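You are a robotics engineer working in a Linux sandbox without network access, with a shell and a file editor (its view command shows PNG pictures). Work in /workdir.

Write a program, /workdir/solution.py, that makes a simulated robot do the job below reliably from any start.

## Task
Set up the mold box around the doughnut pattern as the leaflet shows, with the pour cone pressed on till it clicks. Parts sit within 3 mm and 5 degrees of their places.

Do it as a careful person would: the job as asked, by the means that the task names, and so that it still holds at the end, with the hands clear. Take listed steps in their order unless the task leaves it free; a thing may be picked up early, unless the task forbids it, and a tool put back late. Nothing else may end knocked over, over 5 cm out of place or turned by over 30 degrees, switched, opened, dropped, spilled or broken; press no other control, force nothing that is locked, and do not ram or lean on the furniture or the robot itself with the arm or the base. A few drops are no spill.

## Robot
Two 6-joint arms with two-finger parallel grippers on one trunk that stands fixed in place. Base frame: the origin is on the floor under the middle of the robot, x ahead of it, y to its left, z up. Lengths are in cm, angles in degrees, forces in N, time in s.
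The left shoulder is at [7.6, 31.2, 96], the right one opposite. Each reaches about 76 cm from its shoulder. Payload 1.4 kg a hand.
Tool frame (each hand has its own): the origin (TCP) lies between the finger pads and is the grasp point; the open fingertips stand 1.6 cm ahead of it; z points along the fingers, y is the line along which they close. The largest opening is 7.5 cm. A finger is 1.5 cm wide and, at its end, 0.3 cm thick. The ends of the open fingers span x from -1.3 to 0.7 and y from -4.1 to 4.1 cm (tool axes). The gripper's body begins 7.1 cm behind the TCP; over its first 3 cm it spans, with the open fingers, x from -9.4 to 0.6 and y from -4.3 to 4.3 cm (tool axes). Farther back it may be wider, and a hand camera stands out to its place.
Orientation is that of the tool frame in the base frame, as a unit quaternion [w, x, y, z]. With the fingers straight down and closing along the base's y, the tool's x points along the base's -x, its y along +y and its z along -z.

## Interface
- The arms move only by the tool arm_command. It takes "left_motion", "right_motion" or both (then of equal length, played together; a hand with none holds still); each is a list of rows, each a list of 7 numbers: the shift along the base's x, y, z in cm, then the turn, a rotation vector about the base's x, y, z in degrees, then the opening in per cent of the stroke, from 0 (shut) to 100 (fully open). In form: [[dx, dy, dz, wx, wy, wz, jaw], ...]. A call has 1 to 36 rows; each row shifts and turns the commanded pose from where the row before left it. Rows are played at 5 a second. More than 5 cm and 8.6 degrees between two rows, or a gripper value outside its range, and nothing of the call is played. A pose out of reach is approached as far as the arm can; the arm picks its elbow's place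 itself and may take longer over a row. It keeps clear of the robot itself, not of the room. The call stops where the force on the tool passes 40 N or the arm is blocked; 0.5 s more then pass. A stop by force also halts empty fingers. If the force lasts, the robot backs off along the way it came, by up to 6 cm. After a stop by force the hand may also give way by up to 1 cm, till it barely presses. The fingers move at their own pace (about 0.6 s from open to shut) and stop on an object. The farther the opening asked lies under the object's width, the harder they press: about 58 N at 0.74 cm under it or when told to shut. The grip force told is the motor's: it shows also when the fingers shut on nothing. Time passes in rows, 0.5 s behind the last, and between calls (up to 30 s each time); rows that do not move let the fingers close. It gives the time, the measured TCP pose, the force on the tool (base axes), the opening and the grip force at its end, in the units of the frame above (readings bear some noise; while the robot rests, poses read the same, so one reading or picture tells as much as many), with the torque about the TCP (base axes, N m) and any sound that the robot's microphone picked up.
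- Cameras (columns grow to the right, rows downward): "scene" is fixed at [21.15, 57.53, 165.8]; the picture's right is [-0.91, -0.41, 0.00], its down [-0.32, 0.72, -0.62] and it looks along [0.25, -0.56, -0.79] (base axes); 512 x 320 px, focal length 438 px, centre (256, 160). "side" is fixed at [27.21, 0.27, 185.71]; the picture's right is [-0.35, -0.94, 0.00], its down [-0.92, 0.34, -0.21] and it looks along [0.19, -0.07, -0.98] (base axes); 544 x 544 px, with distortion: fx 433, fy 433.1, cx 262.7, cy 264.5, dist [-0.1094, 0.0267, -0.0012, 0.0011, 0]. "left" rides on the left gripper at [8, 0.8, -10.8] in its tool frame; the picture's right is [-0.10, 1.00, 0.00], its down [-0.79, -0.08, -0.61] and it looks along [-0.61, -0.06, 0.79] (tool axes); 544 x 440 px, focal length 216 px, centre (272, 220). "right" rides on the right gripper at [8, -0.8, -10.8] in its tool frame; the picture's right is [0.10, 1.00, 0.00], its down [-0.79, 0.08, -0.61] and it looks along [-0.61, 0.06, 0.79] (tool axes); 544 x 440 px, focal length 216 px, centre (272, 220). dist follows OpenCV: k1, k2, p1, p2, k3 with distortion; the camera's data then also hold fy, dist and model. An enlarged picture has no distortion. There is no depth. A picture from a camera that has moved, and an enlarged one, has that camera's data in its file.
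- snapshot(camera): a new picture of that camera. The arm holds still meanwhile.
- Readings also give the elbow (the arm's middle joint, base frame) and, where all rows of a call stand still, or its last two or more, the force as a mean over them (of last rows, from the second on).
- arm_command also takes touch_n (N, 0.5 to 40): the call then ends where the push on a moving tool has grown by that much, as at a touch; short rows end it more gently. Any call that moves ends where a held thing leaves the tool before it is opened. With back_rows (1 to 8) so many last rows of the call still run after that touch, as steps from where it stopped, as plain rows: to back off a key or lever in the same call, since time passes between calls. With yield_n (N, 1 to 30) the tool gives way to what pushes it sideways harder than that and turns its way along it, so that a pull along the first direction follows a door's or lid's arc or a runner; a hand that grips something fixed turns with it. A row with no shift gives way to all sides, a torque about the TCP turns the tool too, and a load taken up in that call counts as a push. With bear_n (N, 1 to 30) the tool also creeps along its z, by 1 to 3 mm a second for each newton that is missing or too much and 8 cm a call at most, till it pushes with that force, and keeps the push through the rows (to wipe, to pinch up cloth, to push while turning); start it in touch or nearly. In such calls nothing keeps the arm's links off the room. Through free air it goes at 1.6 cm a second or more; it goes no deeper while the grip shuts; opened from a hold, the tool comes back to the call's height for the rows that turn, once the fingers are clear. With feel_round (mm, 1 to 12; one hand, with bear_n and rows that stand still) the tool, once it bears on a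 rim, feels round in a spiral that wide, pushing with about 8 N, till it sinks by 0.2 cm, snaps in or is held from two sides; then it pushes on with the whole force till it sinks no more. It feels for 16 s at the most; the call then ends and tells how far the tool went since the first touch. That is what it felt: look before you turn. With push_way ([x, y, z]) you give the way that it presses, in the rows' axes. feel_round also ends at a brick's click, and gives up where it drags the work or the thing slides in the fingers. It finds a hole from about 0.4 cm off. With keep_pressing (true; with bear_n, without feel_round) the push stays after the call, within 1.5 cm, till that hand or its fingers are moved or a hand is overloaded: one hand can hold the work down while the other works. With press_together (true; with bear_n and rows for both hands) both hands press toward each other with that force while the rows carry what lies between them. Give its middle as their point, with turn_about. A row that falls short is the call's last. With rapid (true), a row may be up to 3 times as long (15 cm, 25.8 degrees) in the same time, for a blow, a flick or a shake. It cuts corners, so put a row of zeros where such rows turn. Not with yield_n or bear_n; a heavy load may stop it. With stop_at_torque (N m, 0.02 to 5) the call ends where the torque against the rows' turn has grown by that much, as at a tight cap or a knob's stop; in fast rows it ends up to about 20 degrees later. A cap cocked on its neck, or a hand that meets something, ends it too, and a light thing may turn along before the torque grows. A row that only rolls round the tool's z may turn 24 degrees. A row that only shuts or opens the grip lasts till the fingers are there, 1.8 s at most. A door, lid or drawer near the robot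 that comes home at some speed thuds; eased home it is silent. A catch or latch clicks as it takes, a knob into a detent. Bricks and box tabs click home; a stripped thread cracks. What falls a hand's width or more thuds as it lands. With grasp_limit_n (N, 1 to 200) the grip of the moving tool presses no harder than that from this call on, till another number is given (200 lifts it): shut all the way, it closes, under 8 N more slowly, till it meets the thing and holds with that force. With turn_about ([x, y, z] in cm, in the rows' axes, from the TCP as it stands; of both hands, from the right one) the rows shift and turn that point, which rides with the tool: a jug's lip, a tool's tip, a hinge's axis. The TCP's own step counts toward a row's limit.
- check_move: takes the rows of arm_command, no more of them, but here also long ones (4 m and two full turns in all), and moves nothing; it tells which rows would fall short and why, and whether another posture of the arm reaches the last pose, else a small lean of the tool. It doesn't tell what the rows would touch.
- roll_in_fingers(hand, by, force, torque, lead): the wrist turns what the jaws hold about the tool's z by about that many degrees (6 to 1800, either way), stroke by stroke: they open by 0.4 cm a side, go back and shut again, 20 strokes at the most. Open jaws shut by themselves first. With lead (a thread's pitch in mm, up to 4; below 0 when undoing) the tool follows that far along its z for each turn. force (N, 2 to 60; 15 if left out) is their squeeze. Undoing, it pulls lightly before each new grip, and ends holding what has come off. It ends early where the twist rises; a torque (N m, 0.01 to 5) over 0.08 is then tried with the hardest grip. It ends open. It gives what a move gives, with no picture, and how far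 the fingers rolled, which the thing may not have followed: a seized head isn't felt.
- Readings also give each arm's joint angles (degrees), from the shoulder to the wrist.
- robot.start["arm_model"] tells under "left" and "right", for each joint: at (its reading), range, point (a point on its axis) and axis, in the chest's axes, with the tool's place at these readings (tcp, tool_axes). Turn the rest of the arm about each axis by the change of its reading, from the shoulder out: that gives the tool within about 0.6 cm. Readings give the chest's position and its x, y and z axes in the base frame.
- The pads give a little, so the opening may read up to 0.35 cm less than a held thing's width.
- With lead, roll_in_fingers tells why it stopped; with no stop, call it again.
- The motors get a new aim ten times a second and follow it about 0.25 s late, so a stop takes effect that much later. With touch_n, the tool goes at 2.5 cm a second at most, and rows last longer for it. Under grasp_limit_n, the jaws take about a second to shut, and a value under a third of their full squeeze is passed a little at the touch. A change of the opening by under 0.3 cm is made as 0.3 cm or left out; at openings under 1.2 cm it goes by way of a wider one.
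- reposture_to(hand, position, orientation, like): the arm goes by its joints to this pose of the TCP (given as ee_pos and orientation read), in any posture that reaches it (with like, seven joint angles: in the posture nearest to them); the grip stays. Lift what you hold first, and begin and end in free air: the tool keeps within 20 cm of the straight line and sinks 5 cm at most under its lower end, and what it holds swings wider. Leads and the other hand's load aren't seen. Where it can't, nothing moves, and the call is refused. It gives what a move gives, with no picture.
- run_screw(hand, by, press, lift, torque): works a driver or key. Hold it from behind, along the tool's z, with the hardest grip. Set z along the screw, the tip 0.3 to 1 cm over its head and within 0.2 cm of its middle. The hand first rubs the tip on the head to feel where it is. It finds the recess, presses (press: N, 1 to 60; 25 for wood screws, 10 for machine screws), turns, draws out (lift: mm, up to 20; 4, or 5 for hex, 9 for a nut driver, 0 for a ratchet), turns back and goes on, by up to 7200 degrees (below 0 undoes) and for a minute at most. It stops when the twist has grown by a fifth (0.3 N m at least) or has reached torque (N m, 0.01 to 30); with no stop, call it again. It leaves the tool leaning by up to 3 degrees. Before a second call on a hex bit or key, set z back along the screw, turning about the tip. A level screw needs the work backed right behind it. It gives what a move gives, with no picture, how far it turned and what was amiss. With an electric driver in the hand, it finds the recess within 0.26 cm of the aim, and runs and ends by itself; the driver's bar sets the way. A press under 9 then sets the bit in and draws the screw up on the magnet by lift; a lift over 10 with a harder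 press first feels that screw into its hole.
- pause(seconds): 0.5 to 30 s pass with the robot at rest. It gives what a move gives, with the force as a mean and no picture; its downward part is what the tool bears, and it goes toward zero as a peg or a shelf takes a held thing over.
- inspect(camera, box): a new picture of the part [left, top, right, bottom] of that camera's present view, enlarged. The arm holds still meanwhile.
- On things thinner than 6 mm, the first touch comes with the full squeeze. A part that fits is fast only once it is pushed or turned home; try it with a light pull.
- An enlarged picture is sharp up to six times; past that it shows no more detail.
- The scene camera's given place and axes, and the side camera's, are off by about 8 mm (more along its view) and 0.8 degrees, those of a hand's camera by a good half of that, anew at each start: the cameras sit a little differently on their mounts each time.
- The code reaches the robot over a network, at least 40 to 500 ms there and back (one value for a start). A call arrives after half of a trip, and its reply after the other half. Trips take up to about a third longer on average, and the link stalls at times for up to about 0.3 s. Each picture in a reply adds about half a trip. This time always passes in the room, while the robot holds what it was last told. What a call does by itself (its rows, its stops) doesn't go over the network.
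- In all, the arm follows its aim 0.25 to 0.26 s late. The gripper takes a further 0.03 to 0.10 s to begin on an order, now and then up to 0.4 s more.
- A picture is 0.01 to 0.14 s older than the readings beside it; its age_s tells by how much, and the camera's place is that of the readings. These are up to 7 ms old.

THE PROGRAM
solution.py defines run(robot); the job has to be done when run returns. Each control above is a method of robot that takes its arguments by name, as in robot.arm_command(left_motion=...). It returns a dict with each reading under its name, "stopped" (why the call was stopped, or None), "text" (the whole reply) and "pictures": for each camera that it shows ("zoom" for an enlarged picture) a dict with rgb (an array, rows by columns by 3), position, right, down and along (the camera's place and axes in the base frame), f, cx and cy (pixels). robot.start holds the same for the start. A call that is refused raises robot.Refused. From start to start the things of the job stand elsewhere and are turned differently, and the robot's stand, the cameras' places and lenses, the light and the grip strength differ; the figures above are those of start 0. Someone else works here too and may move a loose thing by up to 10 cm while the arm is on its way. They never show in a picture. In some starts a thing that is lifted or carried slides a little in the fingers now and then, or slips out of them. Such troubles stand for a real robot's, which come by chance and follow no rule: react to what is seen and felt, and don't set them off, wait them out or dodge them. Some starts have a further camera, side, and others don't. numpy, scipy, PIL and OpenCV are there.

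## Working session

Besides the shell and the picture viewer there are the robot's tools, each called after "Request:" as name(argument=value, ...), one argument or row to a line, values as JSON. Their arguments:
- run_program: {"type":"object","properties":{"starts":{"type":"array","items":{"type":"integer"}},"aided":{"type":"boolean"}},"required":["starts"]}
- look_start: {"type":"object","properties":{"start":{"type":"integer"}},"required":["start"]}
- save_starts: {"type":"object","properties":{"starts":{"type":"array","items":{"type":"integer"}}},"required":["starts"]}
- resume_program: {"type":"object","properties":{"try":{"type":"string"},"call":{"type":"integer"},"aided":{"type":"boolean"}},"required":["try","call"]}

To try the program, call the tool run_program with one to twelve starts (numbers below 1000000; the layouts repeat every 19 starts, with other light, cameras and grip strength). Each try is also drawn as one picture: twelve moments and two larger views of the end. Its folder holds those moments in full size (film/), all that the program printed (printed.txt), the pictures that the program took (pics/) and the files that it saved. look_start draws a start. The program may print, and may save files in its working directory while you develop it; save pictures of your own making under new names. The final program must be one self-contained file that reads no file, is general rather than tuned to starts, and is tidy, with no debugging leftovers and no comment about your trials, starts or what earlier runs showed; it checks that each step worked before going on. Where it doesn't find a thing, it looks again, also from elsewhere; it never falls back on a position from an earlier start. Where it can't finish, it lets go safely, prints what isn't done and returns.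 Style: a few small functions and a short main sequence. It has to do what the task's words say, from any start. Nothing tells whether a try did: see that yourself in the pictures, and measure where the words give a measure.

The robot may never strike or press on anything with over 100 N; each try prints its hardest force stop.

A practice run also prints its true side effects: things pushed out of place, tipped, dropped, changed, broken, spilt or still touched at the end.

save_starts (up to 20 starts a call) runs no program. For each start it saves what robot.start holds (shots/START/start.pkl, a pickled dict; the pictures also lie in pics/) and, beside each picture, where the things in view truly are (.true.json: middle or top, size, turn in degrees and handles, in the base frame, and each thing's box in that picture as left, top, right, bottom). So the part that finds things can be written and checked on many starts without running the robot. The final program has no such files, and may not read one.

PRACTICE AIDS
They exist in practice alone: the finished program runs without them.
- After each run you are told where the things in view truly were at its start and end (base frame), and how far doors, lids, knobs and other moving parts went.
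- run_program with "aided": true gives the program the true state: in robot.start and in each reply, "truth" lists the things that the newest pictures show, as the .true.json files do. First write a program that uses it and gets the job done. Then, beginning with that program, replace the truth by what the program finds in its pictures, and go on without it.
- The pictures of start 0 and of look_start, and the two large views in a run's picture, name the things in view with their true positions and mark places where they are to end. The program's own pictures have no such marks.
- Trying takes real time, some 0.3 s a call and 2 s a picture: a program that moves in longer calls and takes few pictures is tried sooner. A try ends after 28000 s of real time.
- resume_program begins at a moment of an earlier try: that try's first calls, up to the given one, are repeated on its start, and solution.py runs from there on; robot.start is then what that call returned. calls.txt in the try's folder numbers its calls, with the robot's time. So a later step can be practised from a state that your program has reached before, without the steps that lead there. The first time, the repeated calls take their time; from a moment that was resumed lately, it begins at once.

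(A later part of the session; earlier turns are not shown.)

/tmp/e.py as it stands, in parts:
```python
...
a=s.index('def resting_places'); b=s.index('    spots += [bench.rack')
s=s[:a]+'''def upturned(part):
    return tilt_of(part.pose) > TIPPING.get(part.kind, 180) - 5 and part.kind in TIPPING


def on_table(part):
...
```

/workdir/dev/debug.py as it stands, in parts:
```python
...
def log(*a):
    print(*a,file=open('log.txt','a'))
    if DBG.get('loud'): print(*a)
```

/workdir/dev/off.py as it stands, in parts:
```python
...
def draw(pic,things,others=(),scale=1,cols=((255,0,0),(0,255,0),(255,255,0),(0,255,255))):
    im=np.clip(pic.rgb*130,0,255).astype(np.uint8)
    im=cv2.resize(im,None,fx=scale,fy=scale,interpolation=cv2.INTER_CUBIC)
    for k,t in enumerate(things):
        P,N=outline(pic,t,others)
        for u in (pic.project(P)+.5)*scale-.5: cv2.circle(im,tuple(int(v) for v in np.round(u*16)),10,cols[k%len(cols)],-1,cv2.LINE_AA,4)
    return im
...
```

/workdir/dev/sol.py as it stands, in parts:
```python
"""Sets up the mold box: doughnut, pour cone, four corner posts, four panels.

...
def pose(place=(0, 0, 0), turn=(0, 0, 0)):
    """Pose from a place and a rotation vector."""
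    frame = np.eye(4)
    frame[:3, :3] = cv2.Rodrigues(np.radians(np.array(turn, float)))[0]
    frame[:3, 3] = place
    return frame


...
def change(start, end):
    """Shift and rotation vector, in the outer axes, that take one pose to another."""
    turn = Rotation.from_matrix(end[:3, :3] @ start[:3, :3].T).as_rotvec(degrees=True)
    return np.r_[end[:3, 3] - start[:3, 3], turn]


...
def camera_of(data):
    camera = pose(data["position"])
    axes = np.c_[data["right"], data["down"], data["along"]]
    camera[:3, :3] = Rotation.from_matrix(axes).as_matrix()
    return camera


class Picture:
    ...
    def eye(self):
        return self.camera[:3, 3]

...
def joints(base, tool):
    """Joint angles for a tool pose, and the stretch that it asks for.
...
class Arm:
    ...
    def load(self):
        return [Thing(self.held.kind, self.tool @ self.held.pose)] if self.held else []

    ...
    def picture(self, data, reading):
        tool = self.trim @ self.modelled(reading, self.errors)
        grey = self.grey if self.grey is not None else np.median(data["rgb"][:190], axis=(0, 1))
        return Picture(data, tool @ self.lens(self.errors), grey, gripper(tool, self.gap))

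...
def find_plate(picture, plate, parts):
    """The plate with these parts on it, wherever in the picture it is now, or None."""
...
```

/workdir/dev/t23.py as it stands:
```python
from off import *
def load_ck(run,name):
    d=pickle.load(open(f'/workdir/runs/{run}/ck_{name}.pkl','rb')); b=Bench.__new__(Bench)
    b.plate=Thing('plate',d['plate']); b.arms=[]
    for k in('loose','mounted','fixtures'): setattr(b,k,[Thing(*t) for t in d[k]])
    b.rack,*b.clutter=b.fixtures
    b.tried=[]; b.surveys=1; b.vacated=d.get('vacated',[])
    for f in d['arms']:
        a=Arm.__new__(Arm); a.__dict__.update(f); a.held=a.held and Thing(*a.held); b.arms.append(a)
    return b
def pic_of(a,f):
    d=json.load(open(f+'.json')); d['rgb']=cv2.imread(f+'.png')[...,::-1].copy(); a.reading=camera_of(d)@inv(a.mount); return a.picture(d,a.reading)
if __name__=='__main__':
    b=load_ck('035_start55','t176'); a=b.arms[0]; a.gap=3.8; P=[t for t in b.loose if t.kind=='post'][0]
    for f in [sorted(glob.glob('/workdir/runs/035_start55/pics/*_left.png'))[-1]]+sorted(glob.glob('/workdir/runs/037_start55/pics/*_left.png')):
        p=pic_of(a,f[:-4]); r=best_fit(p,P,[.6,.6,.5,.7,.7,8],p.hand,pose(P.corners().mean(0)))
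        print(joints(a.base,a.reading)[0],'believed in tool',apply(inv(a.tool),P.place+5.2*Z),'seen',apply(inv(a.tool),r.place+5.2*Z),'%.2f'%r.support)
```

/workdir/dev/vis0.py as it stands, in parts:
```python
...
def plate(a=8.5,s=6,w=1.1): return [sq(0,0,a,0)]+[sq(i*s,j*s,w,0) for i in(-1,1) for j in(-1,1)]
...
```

View /workdir/pics/a.png

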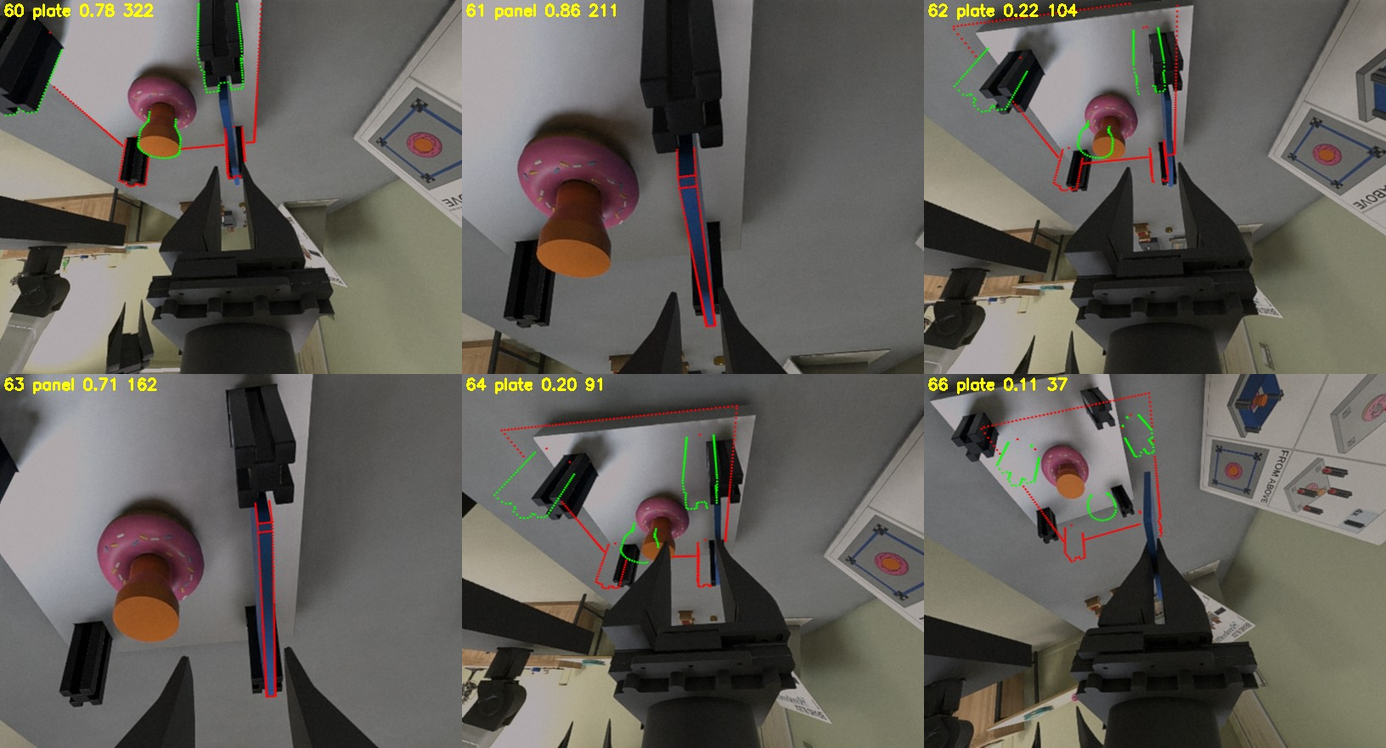

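```bash
cd /workdir/dev; cat t25.py; python3 - <<'E'
import pickle,numpy as np
np.set_printoptions(precision=2,suppress=True,linewidth=200)
for n in ('248','s283','355','t373','s390','468','596','717'):
    d=pickle.load(open(f'/workdir/runs/061_start100/ck_{n}.pkl','rb'))
    P=d['plate']; print(n,P[:3,3],np.degrees(np.arctan2(P[1,0],P[0,0])).round(1),[ (len(a['sightings']),a['errors'].round(1)) for a in d['arms']][0])
E
ls ../runs/061_start100/film
```

```text
from t23 import *
import sys
def resurvey(run,ck,show=True):
    b=load_ck(run,ck); n=pickle.load(open(f'/workdir/runs/{run}/ck_{ck}.pkl','rb'))['n']
    calls=[l.split() for l in open(f'/workdir/runs/{run}/calls.txt')]
    skip=sum(c[-1] in('snapshot','inspect') for c in calls[:n])
    R=Replay(run); R.files=R.files[skip-(sum(c[-1] in('snapshot','inspect') for c in calls)-len(R.files)):]
    sol.Arm.travel=sol.Arm.settle=lambda *a,**k:None
    for a in b.arms: a.robot=R; a.gap=7.5; a.held=None
    keep={}
    if int(run[:3])<43: sol.Arm.see_fingertips=lambda *a:None
    _fp=sol.Bench.find_parts
    def fp(s,pics,kind): keep['p']=pics; _fp(s,pics,kind)
    sol.Bench.find_parts=fp
    t0=time.time(); b.survey(); sol.Bench.find_parts=_fp
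    odd=[t for t in b.loose if tilt_of(t.pose)>1]
    print(run,'%.0fs'%(time.time()-t0),b.plate.place,round(yaw_of(b.plate.pose)),[len(a.sightings) for a in b.arms],len(b.loose),len(b.mounted),[(t.kind,(t.middle-b.plate.place).round(1),round(tilt_of(t.pose)),t.pose[:3,2].round(2)) for t in odd])
    ims=[]
    for t in odd:
        for p in showing(keep['p'],t,b.screens(t))[:4]:
            im=draw(p,[t],p.hand,3); u=(p.project(t.middle)*3).astype(int); u=np.clip(u,180,np.array(im.shape[1::-1])-180); ims.append(im[u[1]-180:u[1]+180,u[0]-180:u[0]+180])
    return b,ims
if __name__=='__main__':
    _c=sol.confirm
    def confirm(g,*a):
        r=_c(g,*a)
        if os.environ.get('V'): print('   ',g.kind,g.middle.round(1),round(tilt_of(g.pose)),'%.2f'%r[0])
        return r
    sol.confirm=confirm; ims=[]
    for a in sys.argv[1:]: ims+=resurvey(*a.split(':'))[1]
    if ims: sheet(ims,'a',4)
248 [50.12 -1.96 76.2 ] 2.9 (8, array([ 2.9,  0.1,  1.8,  3.8,  0.5,  2.7,  0.1,  0.1, -0.4, -0.1, -0.1,  0. ,  3.2, -4.4,  0.2]))
s283 [50.12 -1.96 76.2 ] 2.9 (8, array([ 2.9,  0.1,  1.8,  3.8,  0.5,  2.7,  0.1,  0.1, -0.4, -0.1, -0.1,  0. ,  3.2, -4.4,  0.2]))
355 [49.95 -1.67 76.2 ] 3.2 (8, array([ 3.5, -0.2,  3.6,  2.6,  0.7,  3. ,  0.1,  0.1, -0.5, -0.2, -0.2,  0. ,  3.2, -4.7,  0.5]))
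t373 [49.95 -1.67 76.2 ] 3.2 (8, array([ 3.5, -0.2,  3.6,  2.6,  0.7,  3. ,  0.1,  0.1, -0.5, -0.2, -0.2,  0. ,  3.2, -4.7,  0.5]))
s390 [49.95 -1.67 76.2 ] 3.2 (8, array([ 3.5, -0.2,  3.6,  2.6,  0.7,  3. ,  0.1,  0.1, -0.5, -0.2, -0.2,  0. ,  3.2, -4.7,  0.5]))
468 [50.05 -1.91 76.2 ] 3.0 (8, array([ 2.9, -0. ,  1.9,  4.3,  0.2,  2.6,  0.1,  0.2, -0.6, -0.1, -0.1,  0.1,  3.4, -4.6,  0.2]))
596 [50.1  -1.85 76.2 ] 3.0 (8, array([ 2.5,  0. ,  2.4,  3.6,  0.1,  2.5,  0.1,  0.1, -0.6, -0.2, -0.1, -0. ,  3.5, -4.4,  0.3]))
717 [50.1  -1.85 76.2 ] 3.0 (8, array([ 2.5,  0. ,  2.4,  3.6,  0.1,  2.5,  0.1,  0.1, -0.6, -0.2, -0.1, -0. ,  3.5, -4.4,  0.3]))
00_0s.png
01_57s.png
02_112s.png
03_163s.png
04_294s.png
05_469s.png
06_727s.png
07_981s.png
08_1212s.png
09_1420s.png
10_1747s.png
11_2052s.png
```

```bash
cd /workdir/dev; cat rep.py; python3 rep.py 061_start100 352 392 left | cut -c1-260
```

```text
import re,sys
t=open(f'/workdir/runs/{sys.argv[1]}/replies.txt').read().split('--- '); lo,hi=int(sys.argv[2]),int(sys.argv[3]); S=sys.argv[4] if len(sys.argv)>4 else 'right'
for b in t[1:]:
    n=int(b.split()[0])
    g=lambda k:re.search(k+r': (.*)',b).group(1)
    if lo<=n<=hi: print(n,g('clock'),g(S+'_ee_pos'),g(S+'_finger_gap'),g(S+'_gripper_force'),g(S+'_ft_force'),' '.join(l for l in b.split('\n')[1:] if not l.startswith(('left','right','chest','clock')))[:150])
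352 887.2 [28.43, 45.73, 101.78] 7.47 0.1 [0.5, -0.1, -0.2] 
353 890.6 [28.43, 45.73, 101.79] 7.47 0.0 [0.1, 0.1, -0.1] 
354 894.0 [28.43, 45.72, 101.79] 7.47 0.0 [0.1, 0.3, -0.4] 
356 929.0 [28.43, 45.71, 101.79] 7.47 0.1 [0.6, -0.3, -0.5] 
357 934.6 [52.42, 0.43, 88.36] 3.87 0.1 [1.7, -0.8, -0.6] 
360 937.8 [54.65, -0.46, 88.5] 3.87 0.1 [-4.2, 2.4, -2.5] stops so far: 1, the hardest at 40 N stopped in row 8 (left hand): the force on the tool passed its limit at 40 N (the readings are from after the sto
361 939.0 [52.45, 0.6, 86.04] 3.87 0.2 [6.6, -2.9, -0.4] stops so far: 2, the hardest at 40 N stopped in row 3 (left hand): the force on the tool passed its limit at 40 N (the readings are from after the sto
362 941.1 [52.42, 0.83, 85.11] 3.87 0.1 [-1.4, 0.5, -0.1] stops so far: 3, the hardest at 40 N stopped in row 4 (left hand): the force on the tool passed its limit at 40 N (the readings are from after the sto
365 945.5 [54.08, 0.59, 88.1] 3.87 0.0 [-2.7, 2.1, 0.2] stops so far: 3, the hardest at 40 N 
366 948.9 [53.85, 0.6, 87.56] 3.87 0.1 [-1.7, 0.9, -0.8] stops so far: 3, the hardest at 40 N 
367 952.3 [53.72, 0.63, 87.24] 3.87 0.1 [1.7, -1.9, -0.1] stops so far: 3, the hardest at 40 N 
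368 954.1 [53.97, 0.46, 83.1] 3.87 0.0 [0.5, -0.6, 1.4] stops so far: 3, the hardest at 40 N 
369 956.7 [54.06, 0.42, 82.72] 3.87 0.0 [-1.6, 0.3, -0.9] stops so far: 3, the hardest at 40 N 
370 958.2 [53.91, 0.39, 82.94] 0.42 52.6 [5.6, -1.9, 4.6] stops so far: 3, the hardest at 40 N 
371 959.8 [53.9, 0.31, 85.0] 0.42 53.3 [-1.8, 0.3, -3.7] stops so far: 3, the hardest at 40 N 
372 962.2 [50.43, 1.75, 94.07] 0.42 53.1 [5.1, -3.8, 1.3] stops so far: 3, the hardest at 40 N 
374 964.6 [50.04, 2.0, 96.08] 0.42 53.5 [-4.3, 2.5, -1.2] stops so far: 3, the hardest at 40 N 
375 969.6 [55.61, 19.41, 82.79] 0.42 53.2 [-0.4, 0.3, 0.7] stops so far: 3, the hardest at 40 N 
376 970.6 [55.64, 19.35, 81.89] 0.42 53.2 [0.5, -0.8, 5.5] stops so far: 3, the hardest at 40 N 
377 974.0 [55.84, 19.26, 81.93] 0.42 52.8 [2.3, -0.2, 8.2] stops so far: 3, the hardest at 40 N 
378 977.5 [55.93, 19.11, 81.9] 0.42 53.2 [-0.3, 0.6, 6.0] stops so far: 3, the hardest at 40 N 
379 980.9 [56.0, 19.13, 81.86] 0.42 53.2 [-1.6, 0.2, 9.3] stops so far: 3, the hardest at 40 N 
382 984.9 [55.98, 19.13, 81.62] 0.42 52.7 [2.8, -0.5, 2.8] stops so far: 3, the hardest at 40 N 
383 988.3 [55.57, 19.08, 81.75] 0.42 53.9 [-2.2, -0.1, -0.3] stops so far: 3, the hardest at 40 N 
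384 991.7 [55.83, 19.06, 81.93] 0.42 52.7 [-2.7, -0.1, -0.4] stops so far: 3, the hardest at 40 N 
385 994.1 [55.71, 18.96, 80.78] 0.42 53.1 [-4.1, 1.4, -0.6] stops so far: 3, the hardest at 40 N 
386 996.6 [56.05, 18.96, 80.29] 0.42 53.3 [2.5, -0.5, 8.4] stops so far: 3, the hardest at 40 N 
387 998.6 [56.11, 18.88, 80.4] 0.42 52.8 [3.1, -1.0, 2.7] stops so far: 3, the hardest at 40 N 
388 999.8 [55.93, 18.92, 80.25] 1.92 0.0 [3.4, -0.3, -0.4] stops so far: 3, the hardest at 40 N 
389 1001.6 [55.77, 18.84, 84.15] 1.92 0.0 [-1.4, 0.8, -1.9] stops so far: 3, the hardest at 40 N 
390 1006.6 [28.16, 46.18, 101.95] 1.92 0.1 [1.8, 1.4, 1.6] stops so far: 3, the hardest at 40 N 
391 1011.3 [44.61, 11.34, 97.27] 7.5 0.1 [-3.6, 1.2, -1.2] stops so far: 3, the hardest at 40 N 
392 1014.7 [44.82, 11.44, 97.29] 7.5 0.0 [-0.6, -0.7, -1.6] stops so far: 3, the hardest at 40 N 
```

```bash
cd /workdir/runs/061_start100; awk '/^--- (357|360|361|362|365|372|375|251) /{p=1} /^--- /{if($2!=357&&$2!=360&&$2!=361&&$2!=362&&$2!=365&&$2!=372&&$2!=375&&$2!=251)p=0} p' replies.txt | grep -E "^---|left_joint|left_elbow|left_orient|stopped|left_wrist" | cut -c1-420; python3 - <<'E'
import pickle
S=pickle.load(open('sends.pkl','rb'))
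import sys; sys.path.insert(0,'/workdir/dev'); from sol import *
np.set_printoptions(precision=1,suppress=True,linewidth=200)
for s in S:
    if s[0]=='left' and abs(s[3][0,3]-53)<3 and abs(s[3][1,3]-.5)<1.5 and 84<s[3][2,3]<95: print(s[3][:3,3],np.array(s[6]),joints(s[1],s[3]))
E
```

```text
--- 357 arm_command
left_orientation: [0.185, 0.676, 0.705, -0.108]
left_wrist_torque: [0.02, -0.01, -0.01]
left_joint angles: [31.1, 58.9, 0.0, 38.9, 63.5, 73.5, -53.8]
left_elbow: [27.09, 17.3, 109.61]
--- 360 arm_command
left_orientation: [0.215, 0.681, 0.693, -0.102]
left_wrist_torque: [0.08, 0.04, 0.05]
left_joint angles: [30.7, 64.3, 0.0, 29.1, 64.6, 73.1, -54.9]
left_elbow: [28.21, 16.82, 107.48]
stopped in row 8 (left hand): the force on the tool passed its limit at 40 N (the readings are from after the stop); the commanded pose is now the measured one
--- 361 arm_command
left_orientation: [0.159, 0.674, 0.711, -0.118]
left_wrist_torque: [0.02, 0.04, 0.04]
left_joint angles: [30.8, 65.5, 0.0, 30.9, 68.3, 72.9, -53.8]
left_elbow: [28.41, 16.7, 107.0]
stopped in row 3 (left hand): the force on the tool passed its limit at 40 N (the readings are from after the stop); the commanded pose is now the measured one
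--- 362 arm_command
left_orientation: [0.149, 0.679, 0.708, -0.12]
left_wrist_torque: [0.09, 0.01, -0.01]
left_joint angles: [30.6, 67.4, 0.0, 29.1, 69.5, 72.7, -54.9]
left_elbow: [28.71, 16.61, 106.19]
stopped in row 4 (left hand): the force on the tool passed its limit at 40 N (the readings are from after the stop); the commanded pose is now the measured one
--- 365 arm_command
left_orientation: [0.202, 0.668, 0.708, -0.104]
left_wrist_torque: [0.01, 0.0, -0.03]
left_joint angles: [30.0, 61.8, 0.0, 34.4, 63.3, 73.2, -53.6]
left_elbow: [27.9, 17.4, 108.49]
--- 372 arm_command
left_orientation: [0.238, 0.684, 0.69, 0.01]
left_wrist_torque: [0.01, 0.06, 0.0]
left_joint angles: [35.3, 38.9, 0.0, 64.4, 49.3, 86.7, -53.4]
left_elbow: [21.21, 19.29, 116.6]
--- 375 arm_command
left_orientation: [0.22, 0.096, 0.97, -0.031]
left_wrist_torque: [-0.01, 0.03, 0.0]
left_joint angles: [11.7, 44.5, 0.0, 78.9, 30.9, 89.2, 0.6]
left_elbow: [26.11, 25.8, 114.8]
[51.1  0.7 94.3] [ 33.   34.7   0.   73.   38.2  77.8 -54.7] (array([-33. ,  34.8,  59.2,  51.9,  12.2,  54.7]), np.float64(44.87756697160297))
[52.4  0.4 88.4] [ 31.1  58.9   0.   38.9  63.5  73.5 -53.8] (array([-31.1,  59.2,  24.5,  77.6,  16.6,  53.8]), np.float64(50.422755972182195))
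[54.6 -0.5 88.5] [ 30.7  64.3   0.   29.1  64.6  73.1 -54.9] (array([-30.6,  64.8,  14.3,  79. ,  17. ,  55. ]), np.float64(51.198511253913544))
[52.5  0.6 86. ] [ 30.8  65.5   0.   30.9  68.3  72.9 -53.8] (array([-30.8,  65.6,  17. ,  82.1,  17.1,  53.8]), np.float64(51.036799524739116))
[52.4  0.8 85.1] [ 30.6  67.4   0.   29.1  69.5  72.7 -54.9] (array([-30.6,  67.6,  15. ,  83.5,  17.2,  54.9]), np.float64(51.160792137629066))
[54.1  0.6 88.1] [ 30.   61.8   0.   34.4  63.3  73.2 -53.6] (array([-30. ,  61.9,  20.4,  77.1,  16.7,  53.6]), np.float64(50.78326322366192))
[53.9  0.6 87.6] [ 30.1  62.6   0.   33.8  64.2  73.  -54.1] (array([-30.1,  62.9,  19.4,  78.2,  17. ,  54.1]), np.float64(50.85951186864653))
[53.7  0.6 87.2] [ 30.1  63.1   0.   33.5  64.5  72.9 -54. ] (array([-30.1,  63.4,  19.1,  78.6,  17. ,  54. ]), np.float64(50.888877345496695))
[53.9  0.3 85. ] [ 30.2  64.4   0.   36.   61.   72.7 -54. ] (array([-30.2,  64.9,  21.3,  75.2,  17.4,  53.9]), np.float64(50.714186155159865))
[50.4  1.8 94.1] [ 35.3  38.9   0.   64.4  49.3  86.7 -53.4] (array([-35.3,  39. ,  50.4,  63.2,   3.3,  53.4]), np.float64(46.68268338682709))
[50.7  1.7 94.3] [ 29.   28.9   0.   85.1  27.   67.1 -56.4] (array([-29. ,  28.9,  71.4,  40.7,  22.9,  56.4]), np.float64(41.912271973636585))
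[51.4 -0.1 90. ] [ 30.4  34.8   0.   85.9  20.4  67.4 -55.6] (array([-30.4,  34.9,  72. ,  34.2,  22.6,  55.6]), np.float64(41.73926027541459))
[51.8 -0.5 90.2] [ 30.5  35.4   0.   84.6  20.7  67.4 -55.4] (array([-30.5,  35.5,  70.7,  34.3,  22.6,  55.3]), np.float64(42.079756069853694))
[51.8 -0.3 89.9] [ 30.4  35.9   0.   84.1  21.4  67.4 -55.6] (array([-30.3,  36. ,  70.2,  35.2,  22.7,  55.7]), np.float64(42.21946960041801))
[51.9 -0.6 89.8] [ 30.5  36.4   0.   83.6  21.1  67.5 -55.5] (array([-30.5,  36.5,  69.8,  34.9,  22.5,  55.5]), np.float64(42.335137040785625))
[52.1 -0.7 89. ] [ 30.5  37.    0.   85.   18.4  67.4 -55.4] (array([-30.6,  37. ,  71.3,  32. ,  22.5,  55.3]), np.float64(41.94816414016847))
[52.1 -0.8 89. ] [ 30.4  37.1   0.   84.8  18.4  66.7 -55.4] (array([-30.4,  37.3,  70.8,  32.3,  23.3,  55.3]), np.float64(42.07120941307178))
[52.7  0.  86.3] [ 26.   51.4   0.   62.   41.2  55.4 -54.3] (array([-26. ,  51.7,  47.7,  55.3,  34.6,  54.4]), np.float64(47.20031141434971))
[52.7  0.1 88.6] [ 25.9  50.3   0.   58.8  45.6  55.4 -54.4] (array([-25.9,  50.4,  44.8,  59.4,  34.5,  54.3]), np.float64(47.711273062075094))
[51.9 -0.8 89.9] [ 30.5  36.6   0.   83.2  21.2  66.8 -55.1] (array([-30.5,  36.7,  69.2,  35.2,  23.1,  55.2]), np.float64(42.48609371159692))
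[52.2 -0.8 90.2] [ 30.4  36.4   0.   83.1  20.8  66.9 -55.5] (array([-30.4,  36.5,  69.1,  34.8,  23.1,  55.5]), np.float64(42.503354835978))
[52.2 -0.8 89. ] [ 30.4  37.    0.   85.6  17.1  66.8 -55.4] (array([-30.4,  37. ,  71.7,  30.8,  23.2,  55.4]), np.float64(41.82359276087404))
[52.4 -0.9 89. ] [ 30.2  37.4   0.   84.8  17.6  66.3 -55.5] (array([-30.2,  37.5,  70.7,  31.6,  23.8,  55.6]), np.float64(42.08917340630595))
[53.2 -0.6 86.7] [ 25.9  51.4   0.   61.8  39.3  54.2 -54.3] (array([-25.9,  51.5,  47.8,  53.2,  35.7,  54.2]), np.float64(47.17590302423938))
[53.3 -0.6 85.6] [ 25.8  52.4   0.   62.7  37.5  53.4 -54.6] (array([-25.8,  52.6,  48.6,  51.5,  36.5,  54.6]), np.float64(47.0288997551247))
[53.3 -0.7 84.5] [ 25.8  52.9   0.   64.6  34.7  53.2 -54.5] (array([-25.8,  52.9,  50.8,  48.5,  36.8,  54.6]), np.float64(46.6192335236082))
[53.2 -0.7 86.9] [ 25.1  51.2   0.   62.9  37.7  50.7 -54.4] (array([-25.1,  51.4,  48.9,  51.6,  39.3,  54.4]), np.float64(46.977558506602186))
```

```bash
cd /workdir/dev; cat t23.py | head -30; cat > t42.py <<'E'
from t23 import *
import json
from PIL import Image
run='061_start100'
def load(name):
    j=json.load(open(f'/workdir/runs/{run}/pics/{name}.json')); j['rgb']=np.array(Image.open(f'/workdir/runs/{run}/pics/{name}.png').convert('RGB')); return j
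for ck in ('248','355','468'):
    b=load_ck(run,ck); a=b.arms[0]; a.gap=3.9; a.trim=np.eye(4); a.held=None
    b.loose=[]
    for name in ('408_left','413_left','423_left'):
        d=load(name); a.reading=camera_of(d)@inv(a.mount); p=a.picture(d,a.reading)
        s=find_plate(p,b.plate,[m for m in b.mounted if m.kind!='doughnut'])
        print(ck,name,None if s is None else (change(a.tool,b.plate.pose@inv(s.pose)@a.tool).round(1),change(b.plate.pose,s.pose).round(1),round(s.support,2)))
E
OMP_NUM_THREADS=1 python3 t42.py
```

```text
from off import *
def load_ck(run,name):
    d=pickle.load(open(f'/workdir/runs/{run}/ck_{name}.pkl','rb')); b=Bench.__new__(Bench)
    b.plate=Thing('plate',d['plate']); b.arms=[]
    for k in('loose','mounted','fixtures'): setattr(b,k,[Thing(*t) for t in d[k]])
    b.rack,*b.clutter=b.fixtures
    b.tried=[]; b.surveys=1; b.vacated=d.get('vacated',[])
    for f in d['arms']:
        a=Arm.__new__(Arm); a.__dict__.update(f); a.held=a.held and Thing(*a.held); b.arms.append(a)
    return b
def pic_of(a,f):
    d=json.load(open(f+'.json')); d['rgb']=cv2.imread(f+'.png')[...,::-1].copy(); a.reading=camera_of(d)@inv(a.mount); return a.picture(d,a.reading)
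if __name__=='__main__':
    b=load_ck('035_start55','t176'); a=b.arms[0]; a.gap=3.8; P=[t for t in b.loose if t.kind=='post'][0]
    for f in [sorted(glob.glob('/workdir/runs/035_start55/pics/*_left.png'))[-1]]+sorted(glob.glob('/workdir/runs/037_start55/pics/*_left.png')):
        p=pic_of(a,f[:-4]); r=best_fit(p,P,[.6,.6,.5,.7,.7,8],p.hand,pose(P.corners().mean(0)))
        print(joints(a.base,a.reading)[0],'believed in tool',apply(inv(a.tool),P.place+5.2*Z),'seen',apply(inv(a.tool),r.place+5.2*Z),'%.2f'%r.support)
248 408_left (array([-0.7,  0.5, -0.2,  0.7,  0.1,  0.1]), array([ 0.7, -0.6,  0.2, -0.7, -0.1, -0.1]), np.float64(0.82))
248 413_left (array([-1.3,  0.9,  0. ,  0.4, -0.7,  0.3]), array([ 1.2, -0.9,  0.1, -0.4,  0.7, -0.3]), np.float64(0.85))
248 423_left (array([ 1.9, -1.1,  3.7, -2.8, -5.2,  0. ]), array([-3.8,  2. , -3.2,  2.8,  5.2, -0. ]), np.float64(0.96))
355 408_left (array([-1. ,  0.6, -0.1,  0.9, -0.1,  0.2]), array([ 1. , -0.7,  0.1, -0.9,  0.1, -0.2]), np.float64(0.82))
355 413_left (array([-1.6,  1. ,  0.1,  0.6, -0.9,  0.3]), array([ 1.5, -1.1, -0. , -0.6,  0.9, -0.3]), np.float64(0.84))
355 423_left (array([ 1.7, -1. ,  3.9, -2.7, -5.5,  0.2]), array([-3.6,  2. , -3.4,  2.7,  5.5, -0.2]), np.float64(0.96))
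468 408_left (array([-0.8,  0.5, -0.4,  0.4, -0. ,  0.1]), array([ 0.8, -0.6,  0.4, -0.4,  0. , -0.1]), np.float64(0.83))
468 413_left (array([-1.4,  0.9, -0.2,  0.1, -0.8,  0.2]), array([ 1.3, -0.9,  0.3, -0.1,  0.8, -0.2]), np.float64(0.85))
468 423_left (array([ 1.9, -1.1,  3.5, -3.1, -5.3, -0. ]), array([-3.7,  2.1, -3. ,  3.1,  5.3,  0. ]), np.float64(0.96))
```

```bash
cd /workdir/dev; cat >> t42.py <<'E'
for name in ('408_left','413_left','423_left'):
    d=load(name); r=camera_of(d)@inv(a.mount); print(name,r[:3,3],joints(a.base,r),{k:v for k,v in d.items() if k in('age_s','clock')})
S=pickle.load(open(f'/workdir/runs/{run}/sends.pkl','rb'))
for s in S:
    if s[0]=='left' and min(norm(s[3][:3,3]-p) for p in ([52.42, 0.43, 88.36],[54.65, -0.46, 88.5],[52.45, 0.6, 86.04],[52.42, 0.83, 85.11],[50.43, 1.75, 94.07],[50.04, 2.0, 96.08],[53.9, 0.31, 85.0]))<.05: print('aim',s[2][:3,3],joints(s[1],s[2]),'read',s[3][:3,3],joints(s[1],s[3])[0],s[7])
E
OMP_NUM_THREADS=1 python3 t42.py | tail -10
```

```text
408_left [52.37  0.31 88.42] (array([-31.25,  58.78,  25.25,  77.06,  16.53,  53.58]), np.float64(50.35332441784991)) {'age_s': 0.04}
413_left [52.17  0.87 84.93] (array([-30.68,  67.15,  16.14,  83.16,  17.25,  54.7 ]), np.float64(51.08917711145321)) {'age_s': 0.052}
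423_left [50.35  1.65 94.12] (array([-35.4 ,  38.81,  50.68,  62.98,   3.21,  53.26]), np.float64(46.63773013432607)) {'age_s': 0.031}
aim [52.39  0.51 88.69] (array([-30.95,  57.75,  26.68,  76.3 ,  16.84,  53.49]), np.float64(50.20853683769316)) read [52.42  0.43 88.36] [-31.1   59.2   24.53  77.64  16.57  53.75] [0. 0. 0. 0. 0. 0.]
aim [54.65 -0.46 88.5 ] (array([-30.64,  64.76,  14.31,  78.95,  17.  ,  55.03]), np.float64(51.198511253913544)) read [54.65 -0.46 88.5 ] [-30.64  64.76  14.31  78.95  17.    55.03] [0. 0. 0. 0. 0. 0.]
aim [52.45  0.6  86.04] (array([-30.77,  65.57,  16.95,  82.11,  17.12,  53.84]), np.float64(51.036799524739116)) read [52.45  0.6  86.04] [-30.77  65.57  16.95  82.11  17.12  53.84] [ 0.04  0.48 -0.48  0.48  0.04 -0.48]
aim [52.42  0.83 85.11] (array([-30.59,  67.56,  14.97,  83.47,  17.24,  54.88]), np.float64(51.160792137629066)) read [52.42  0.83 85.11] [-30.59  67.56  14.97  83.47  17.24  54.88] [ 0.17  0.47 -0.96  0.63 -0.01 -0.02]
aim [53.88  0.33 85.46] (array([-30.17,  65.99,  17.98,  77.83,  17.43,  54.07]), np.float64(50.96649951130713)) read [53.9   0.31 85.  ] [-30.2   64.89  21.27  75.25  17.37  53.95] [-0.06  1.43 -2.88  1.59 -0.01  0.18]
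aim [51.1   1.35 94.42] (array([-35.33,  39.56,  49.27,  62.36,   2.88,  53.68]), np.float64(46.90668616918884)) read [50.43  1.75 94.07] [-35.26  38.98  50.45  63.2    3.27  53.44] [0. 0. 0. 0. 0. 0.]
aim [50.26  1.72 96.12] (array([-35.4 ,  38.75,  46.23,  67.49,   3.21,  53.26]), np.float64(47.45947350230444)) read [50.04  2.   96.08] [-35.23  37.62  48.19  66.58   3.43  53.42] [0. 0. 0. 0. 0. 0.]
```

```bash
cd /workdir/dev; grep -n -A12 "#355" ../runs/061_start100/log.txt | cut -c1-150; ls ../runs/061_start100/pics | sed -n '/^40[0-9]/p;/^4[123][0-9]/p' | tr '\n' ' '; cat > t43.py <<'E'
from t23 import *
run='061_start100'; ims=[]
b=load_ck(run,'355'); a=b.arms[0]; a.gap=3.9; a.trim=np.eye(4); a.held=None
for name in ('408_left','413_left','423_left'):
    p=pic_of(a,f'/workdir/runs/{run}/pics/{name}'); ims.append(draw(p,[b.plate]+b.mounted,p.hand,1))
cv2.imwrite('/workdir/pics/a.png',np.hstack(ims)[...,::-1])
E
python3 t43.py; cat off.py | head -40
```

```text
61:#355 panel l5.9 t20 a-1 h-86>-87 [56. -2.]>[56. -1.] L8
62-    align sighting 0.3 False
63-  seen (array([ 1.38, -0.4 ,  0.33]), '0.71')
64-    align sighting 0.3 False
65-  seen (array([ 0.24,  0.35, -0.64]), '0.53')
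66-    align set_in 0.3 False
67-    align set_in 0.9 False
68-TROUBLE 373 the base plate is not where it was
69-    align take_aim 0.12 [ 0.2  0.   0.1 -0.1  0.   0.3]
70-  letgo z 74.77
71-survey 4 6 []
72-#468 panel l1.6 t40 a0 h-11>-87 [59. 21.]>[56. -2.]
73-  seen (array([-0.01, -0.1 , -0.01]), '0.90')
400_right.json 400_right.png 404_right.json 404_right.png 408_left.json 408_left.png 409_zoom.json 409_zoom.png 413_left.json 413_left.png 414_zoom.json 414_zoom.png 423_left.json 423_left.png 431_left.json 431_left.png 432_zoom.json 432_zoom.png import pickle, numpy as np, cv2, json, glob, time
from sol import *
np.set_printoptions(precision=2,suppress=True,linewidth=200)
class Fake:
    def __init__(s,start): s.start=start; s.next=None
    def snapshot(s,camera): return {'pictures':{camera:s.next}}
def survey(n):
    st,log=pickle.load(open(f'/workdir/runs/007_start{n}/log.pkl','rb')); return Fake(st),log
def truth(n):
    out={}
    for f in glob.glob(f'/workdir/shots/{n}/pics/*.true.json'):
        d=json.load(open(f)); d=d if isinstance(d,list) else d.get('things',d)
        for t in d: out[(t['name'],tuple(t.get('middle',t.get('top'))))]=t
    return list(out.values())
def draw(pic,things,others=(),scale=1,cols=((255,0,0),(0,255,0),(255,255,0),(0,255,255))):
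    im=np.clip(pic.rgb*130,0,255).astype(np.uint8)
    im=cv2.resize(im,None,fx=scale,fy=scale,interpolation=cv2.INTER_CUBIC)
    for k,t in enumerate(things):
        P,N=outline(pic,t,others)
        for u in (pic.project(P)+.5)*scale-.5: cv2.circle(im,tuple(int(v) for v in np.round(u*16)),10,cols[k%len(cols)],-1,cv2.LINE_AA,4)
    return im
def sheet(ims,name,cols=4,size=None):
    if size: ims=[cv2.resize(i,size,interpolation=cv2.INTER_AREA) for i in ims]
    h=max(i.shape[0] for i in ims); w=max(i.shape[1] for i in ims)
    M=np.zeros((h*((len(ims)+cols-1)//cols),w*cols,3),np.uint8)
    for k,i in enumerate(ims): M[k//cols*h:k//cols*h+i.shape[0],k%cols*w:k%cols*w+i.shape[1]]=i
    cv2.imwrite('/workdir/pics/'+name+'.png',M[...,::-1])
def truth(n):
    out={}
    for f in glob.glob(f'/workdir/shots/{n}/pics/*.true.json'):
        for t in json.load(open(f))['things']: out[(t['name'],tuple(t['centre']))]=t
    return list(out.values())
Fake.inspect=lambda s,camera,box:{'pictures':{'zoom':s.zoom}}
PLATES={0:(52.8,5.5),1:(47.8,.5),2:(47.8,-9.5),3:(47.8,.5),4:(47.8,-9.5),5:(47.8,.5),6:(57.8,.5),7:(47.8,5.5),8:(52.8,5.5),9:(47.8,5.5),10:(52.8,5.5),11:(47.8,10.5),12:(47.8,.5),13:(52.8,5.5),14:(52.8,5.5),15:(52.8,10.5),16:(47.8,.5),17:(52.8,5.5),18:(57.8,-9.5)}
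def world(n):
    K={'doughnut pattern':'doughnut','pour cone':'cone','corner post':'post','mold panel':'panel'}
    L=[Thing(K[t['name']],pose(np.array(t['centre'])-Z*HEIGHT[K[t['name']]]/2,Z*t['yaw'])) for t in truth(n) if t['name'] in K]
    P=[t for t in L if t.kind=='panel']
    rack=Thing('rack',pose([*np.mean([p.place for p in P],0)[:2],74],Z*yaw_of(P[0].pose)))
    R=Fake(pickle.load(open(f'/workdir/shots/{n}/start.pkl','rb')))
```

View /workdir/pics/a.png

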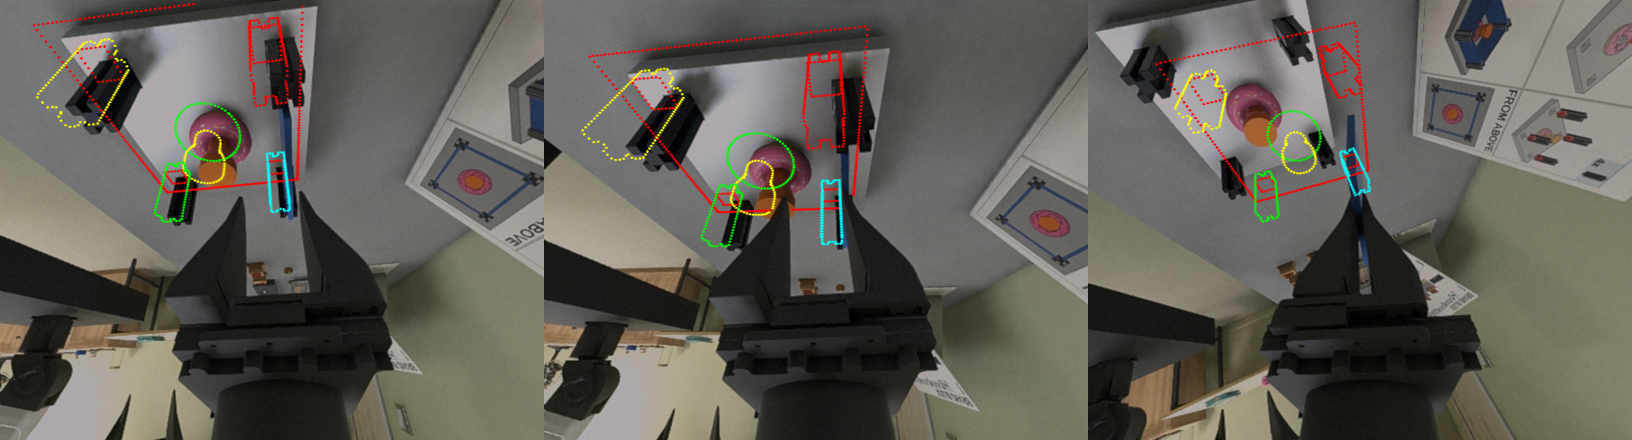

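```bash
cd /workdir/dev; cat > t44.py <<'E'
import glob,re,numpy as np
rows={}
for f in sorted(glob.glob('/workdir/runs/0[4-9]*/log.txt')):
    kind=None;z=None
    for l in open(f):
        if l.startswith('#'): kind=l.split()[1]; L=' L' in l; z=None; n=l.split()[0]
        m=re.search(r'letgo z (\S+)',l)
        if m: z=float(m.group(1))
        if 'seated' in l and z and not L:
            m=re.search(r'\[(.*)\]\), \'(.*)\'',l)
            o=[float(v) for v in m.group(1).split(',')] if m else [9,9,9]; s=float(m.group(2)) if m else 0
            rows.setdefault(kind,[]).append((z-{'post':74.8,'panel':76.2,'doughnut':76.2}[kind],o[2],np.linalg.norm(o),s,f[14:-8]+n))
for k,R in rows.items():
    z=np.array([r[0] for r in R]); s=np.array([r[3] for r in R]); o=np.array([r[2] for r in R])
    print(k,len(R),'z pct',np.percentile(z,[1,10,50,90,95,99]).round(2),'support',np.percentile(s,[1,5,10,25,50]).round(2),'off',np.percentile(o,[50,90,95,99]).round(2))
    for r in sorted(R,reverse=True):
        if r[0]>.3 or r[2]>.3 or (r[3]<.72 and k!='doughnut'): print('   %.2f dz %.2f off %.2f sup %.2f %s'%r)
E
python3 t44.py
```

```text
doughnut 26 z pct [-0.16 -0.07  0.01  0.1   0.11  0.17] support [0.65 0.66 0.68 0.69 0.72] off [0.11 0.16 0.16 0.17]
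post 97 z pct [-0.21 -0.11 -0.02  0.08  0.12  0.3 ] support [0.75 0.78 0.8  0.86 0.91] off [0.05 0.08 0.09 0.15]
   0.60 dz 0.74 off 0.75 sup 0.74 061_start103#233
panel 95 z pct [-0.13 -0.04  0.09  0.28  0.93  2.49] support [0.   0.64 0.71 0.82 0.87] off [ 0.07  0.23  1.51 15.59]
   2.57 dz 9.00 off 15.59 sup 0.00 061_start96#479
   2.49 dz -0.78 off 0.82 sup 0.69 061_start102#451
   1.22 dz 1.46 off 1.53 sup 0.74 061_start97#296
   1.08 dz 0.13 off 0.13 sup 0.88 061_start103#690
   0.93 dz 1.50 off 1.50 sup 0.86 061_start100#248
   0.93 dz 1.02 off 1.04 sup 0.71 061_start100#468
   0.43 dz 0.03 off 0.07 sup 0.84 044_start76#532
   0.35 dz 0.04 off 0.04 sup 0.86 051_start84#453
   0.34 dz 9.00 off 15.59 sup 0.00 061_start99#664
   0.29 dz -0.04 off 0.39 sup 1.00 051_start84#368
   0.11 dz 9.00 off 15.59 sup 0.00 044_start78#318
   0.09 dz 9.00 off 15.59 sup 0.00 061_start99#276
   0.09 dz 0.00 off 0.05 sup 0.67 061_start95#349
   0.05 dz 0.08 off 0.09 sup 0.70 061_start100#680
   -0.03 dz -0.02 off 0.02 sup 0.64 044_start79#288
   -0.05 dz -0.00 off 0.00 sup 0.64 049_start79#389
```

```bash
cd /workdir/dev; cat t41.py; python3 t41.py 2>&1 | cut -c1-150 | head -5
```

```text
import re,sys,glob
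for d in sorted(sum([glob.glob('/workdir/runs/'+a+'*') for a in sys.argv[1:]],[])):
    t=open(d+'/replies.txt').read().split('--- ')[1:]; R=[]
    for b in t:
        g=lambda k:eval(re.search(k+r': (.*)',b).group(1))
        R.append((int(b.split()[0]),{S:(g(S+'_ee_pos'),g(S+'_finger_gap'),g(S+'_gripper_force'),g(S+'_ft_force')) for S in('left','right')}))
    for i in range(8,len(R)):
        for S in('left','right'):
            a,b=R[i-1][1][S],R[i][1][S]
            if .1<a[1]<.6 and b[1]>1.2 and a[2]>10:
                print(d[-7:],R[i][0],S[0],' '.join('%.1f/%+.0f'%(r[1][S][0][2]-a[0][2],r[1][S][3][2]) for r in R[i-8:i-1]))
```

```bash
cd /workdir/dev; python3 t41.py 04 05 06 > /tmp/f.txt; python3 - <<'E'
import numpy as np
M=[]
for l in open('/tmp/f.txt'):
    p=l.split(); s=[tuple(map(float,x.split('/'))) for x in p[3:]]
    mid=[f for z,f in s[2:] if .8<z<3.9]
    if len(mid)>=2:
        M.append(max(mid))
        if max(mid)>=2: print(l.strip())
print(len(M),np.unique(M,return_counts=True))
E
```

```text
start84 450 l 6.2/+0 5.0/+3 4.6/-0 3.5/-1 2.2/+3 1.1/+1 -0.1/+4
tart100 388 l 1.5/+6 1.5/+9 1.2/+3 1.3/-0 1.5/-0 0.4/-1 -0.1/+8
tart100 629 r 6.7/-1 5.5/+2 4.4/+1 3.5/-1 2.3/-1 1.5/+6 -0.0/+2
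tart102 504 l 3.7/-1 3.8/-0 2.7/+2 2.3/+4 1.5/+8 0.3/+11 -0.3/+23
tart103 687 l 6.2/-2 4.7/+0 4.5/-1 3.2/-0 2.2/+2 1.4/+6 -0.1/+4
tart103 720 l 5.5/-0 4.4/-1 3.2/+0 2.1/-1 1.1/+2 0.3/+8 -0.3/+21
start93 281 r 3.8/+1 3.9/-1 3.3/-1 3.8/-1 2.3/+2 1.2/+1 0.1/-1
start95 416 l 6.1/+1 4.9/+4 4.6/+1 3.4/-0 2.2/+1 1.5/+11 -0.0/+6
start96 509 l 3.5/+1 3.6/-1 2.4/+6 2.2/+6 1.4/+11 0.3/+14 -0.3/+26
start97 293 l 3.2/+1 3.2/-1 2.8/-0 3.1/+1 1.7/+4 1.2/+2 -0.1/-0
start99 582 l 1.6/-0 1.6/+1 1.6/-0 1.4/-0 1.5/-1 1.1/+4 -0.1/+4
139 (array([-1., -0.,  1.,  2.,  3.,  4.,  6.,  8., 11.]), array([11, 88, 29,  2,  2,  2,  2,  1,  2]))
```

```bash
cd /workdir/dev; ls ../runs/061_start103/ck_s*; V=1 OMP_NUM_THREADS=1 python3 t25.py 061_start103:$(ls ../runs/061_start103/ck_s* | head -1 | sed 's/.*ck_//;s/.pkl//') 2>&1 | grep -v panels | cut -c1-250
```

```text
../runs/061_start103/ck_s265.pkl
../runs/061_start103/ck_s350.pkl
../runs/061_start103/ck_s449.pkl
    post [47.2 -1.2 77.5] 0 0.37
    post [48.2 -3.  77.5] 0 0.22
    post [22.  10.5 77.5] 0 0.32
    post [30.2 30.5 77.5] 0 0.16
    post [40.8 28.8 77.5] 0 0.10
    post [46.7 -1.3 78.3] 0 0.26
    post [ 46.6 -62.   78.3] 89 0.41
    post [47.1 -1.2 79.7] 0 0.48
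    post [ 58.  -50.9  76.4] 63 0.10
    post [ 47.2 -51.4  75.3] 91 0.56
    post [47.1 -1.2 79.7] 0 0.49
    post [ 47.2 -51.4  75.3] 89 0.56
    post [ 47.2 -51.4  75.4] 91 0.57
    post [ 27.3 -14.1  78.5] 157 0.18
    post [47.1 -1.2 79.7] 180 0.55
    post [ 46.6 -62.   78.3] 89 0.41
    post [47.1 -1.2 79.7] 0 0.53
    post [ 58.  -50.9  76.4] 63 0.10
    post [ 47.4 -51.3  75.3] 91 0.55
    post [47.1 -1.2 79.7] 0 0.53
    post [ 47.4 -51.3  75.2] 89 0.52
    post [ 47.4 -51.3  75.2] 91 0.55
    post [ 27.4 -14.2  78.4] 156 0.17
    post [47.1 -1.2 79.7] 180 0.55
061_start103 24s [52.98  4.3  76.2 ] -3 [8, 8] 5 5 [('post', array([ -5.8, -55.9,  -0.8]), 91, array([-1.  ,  0.04, -0.02]))]
```

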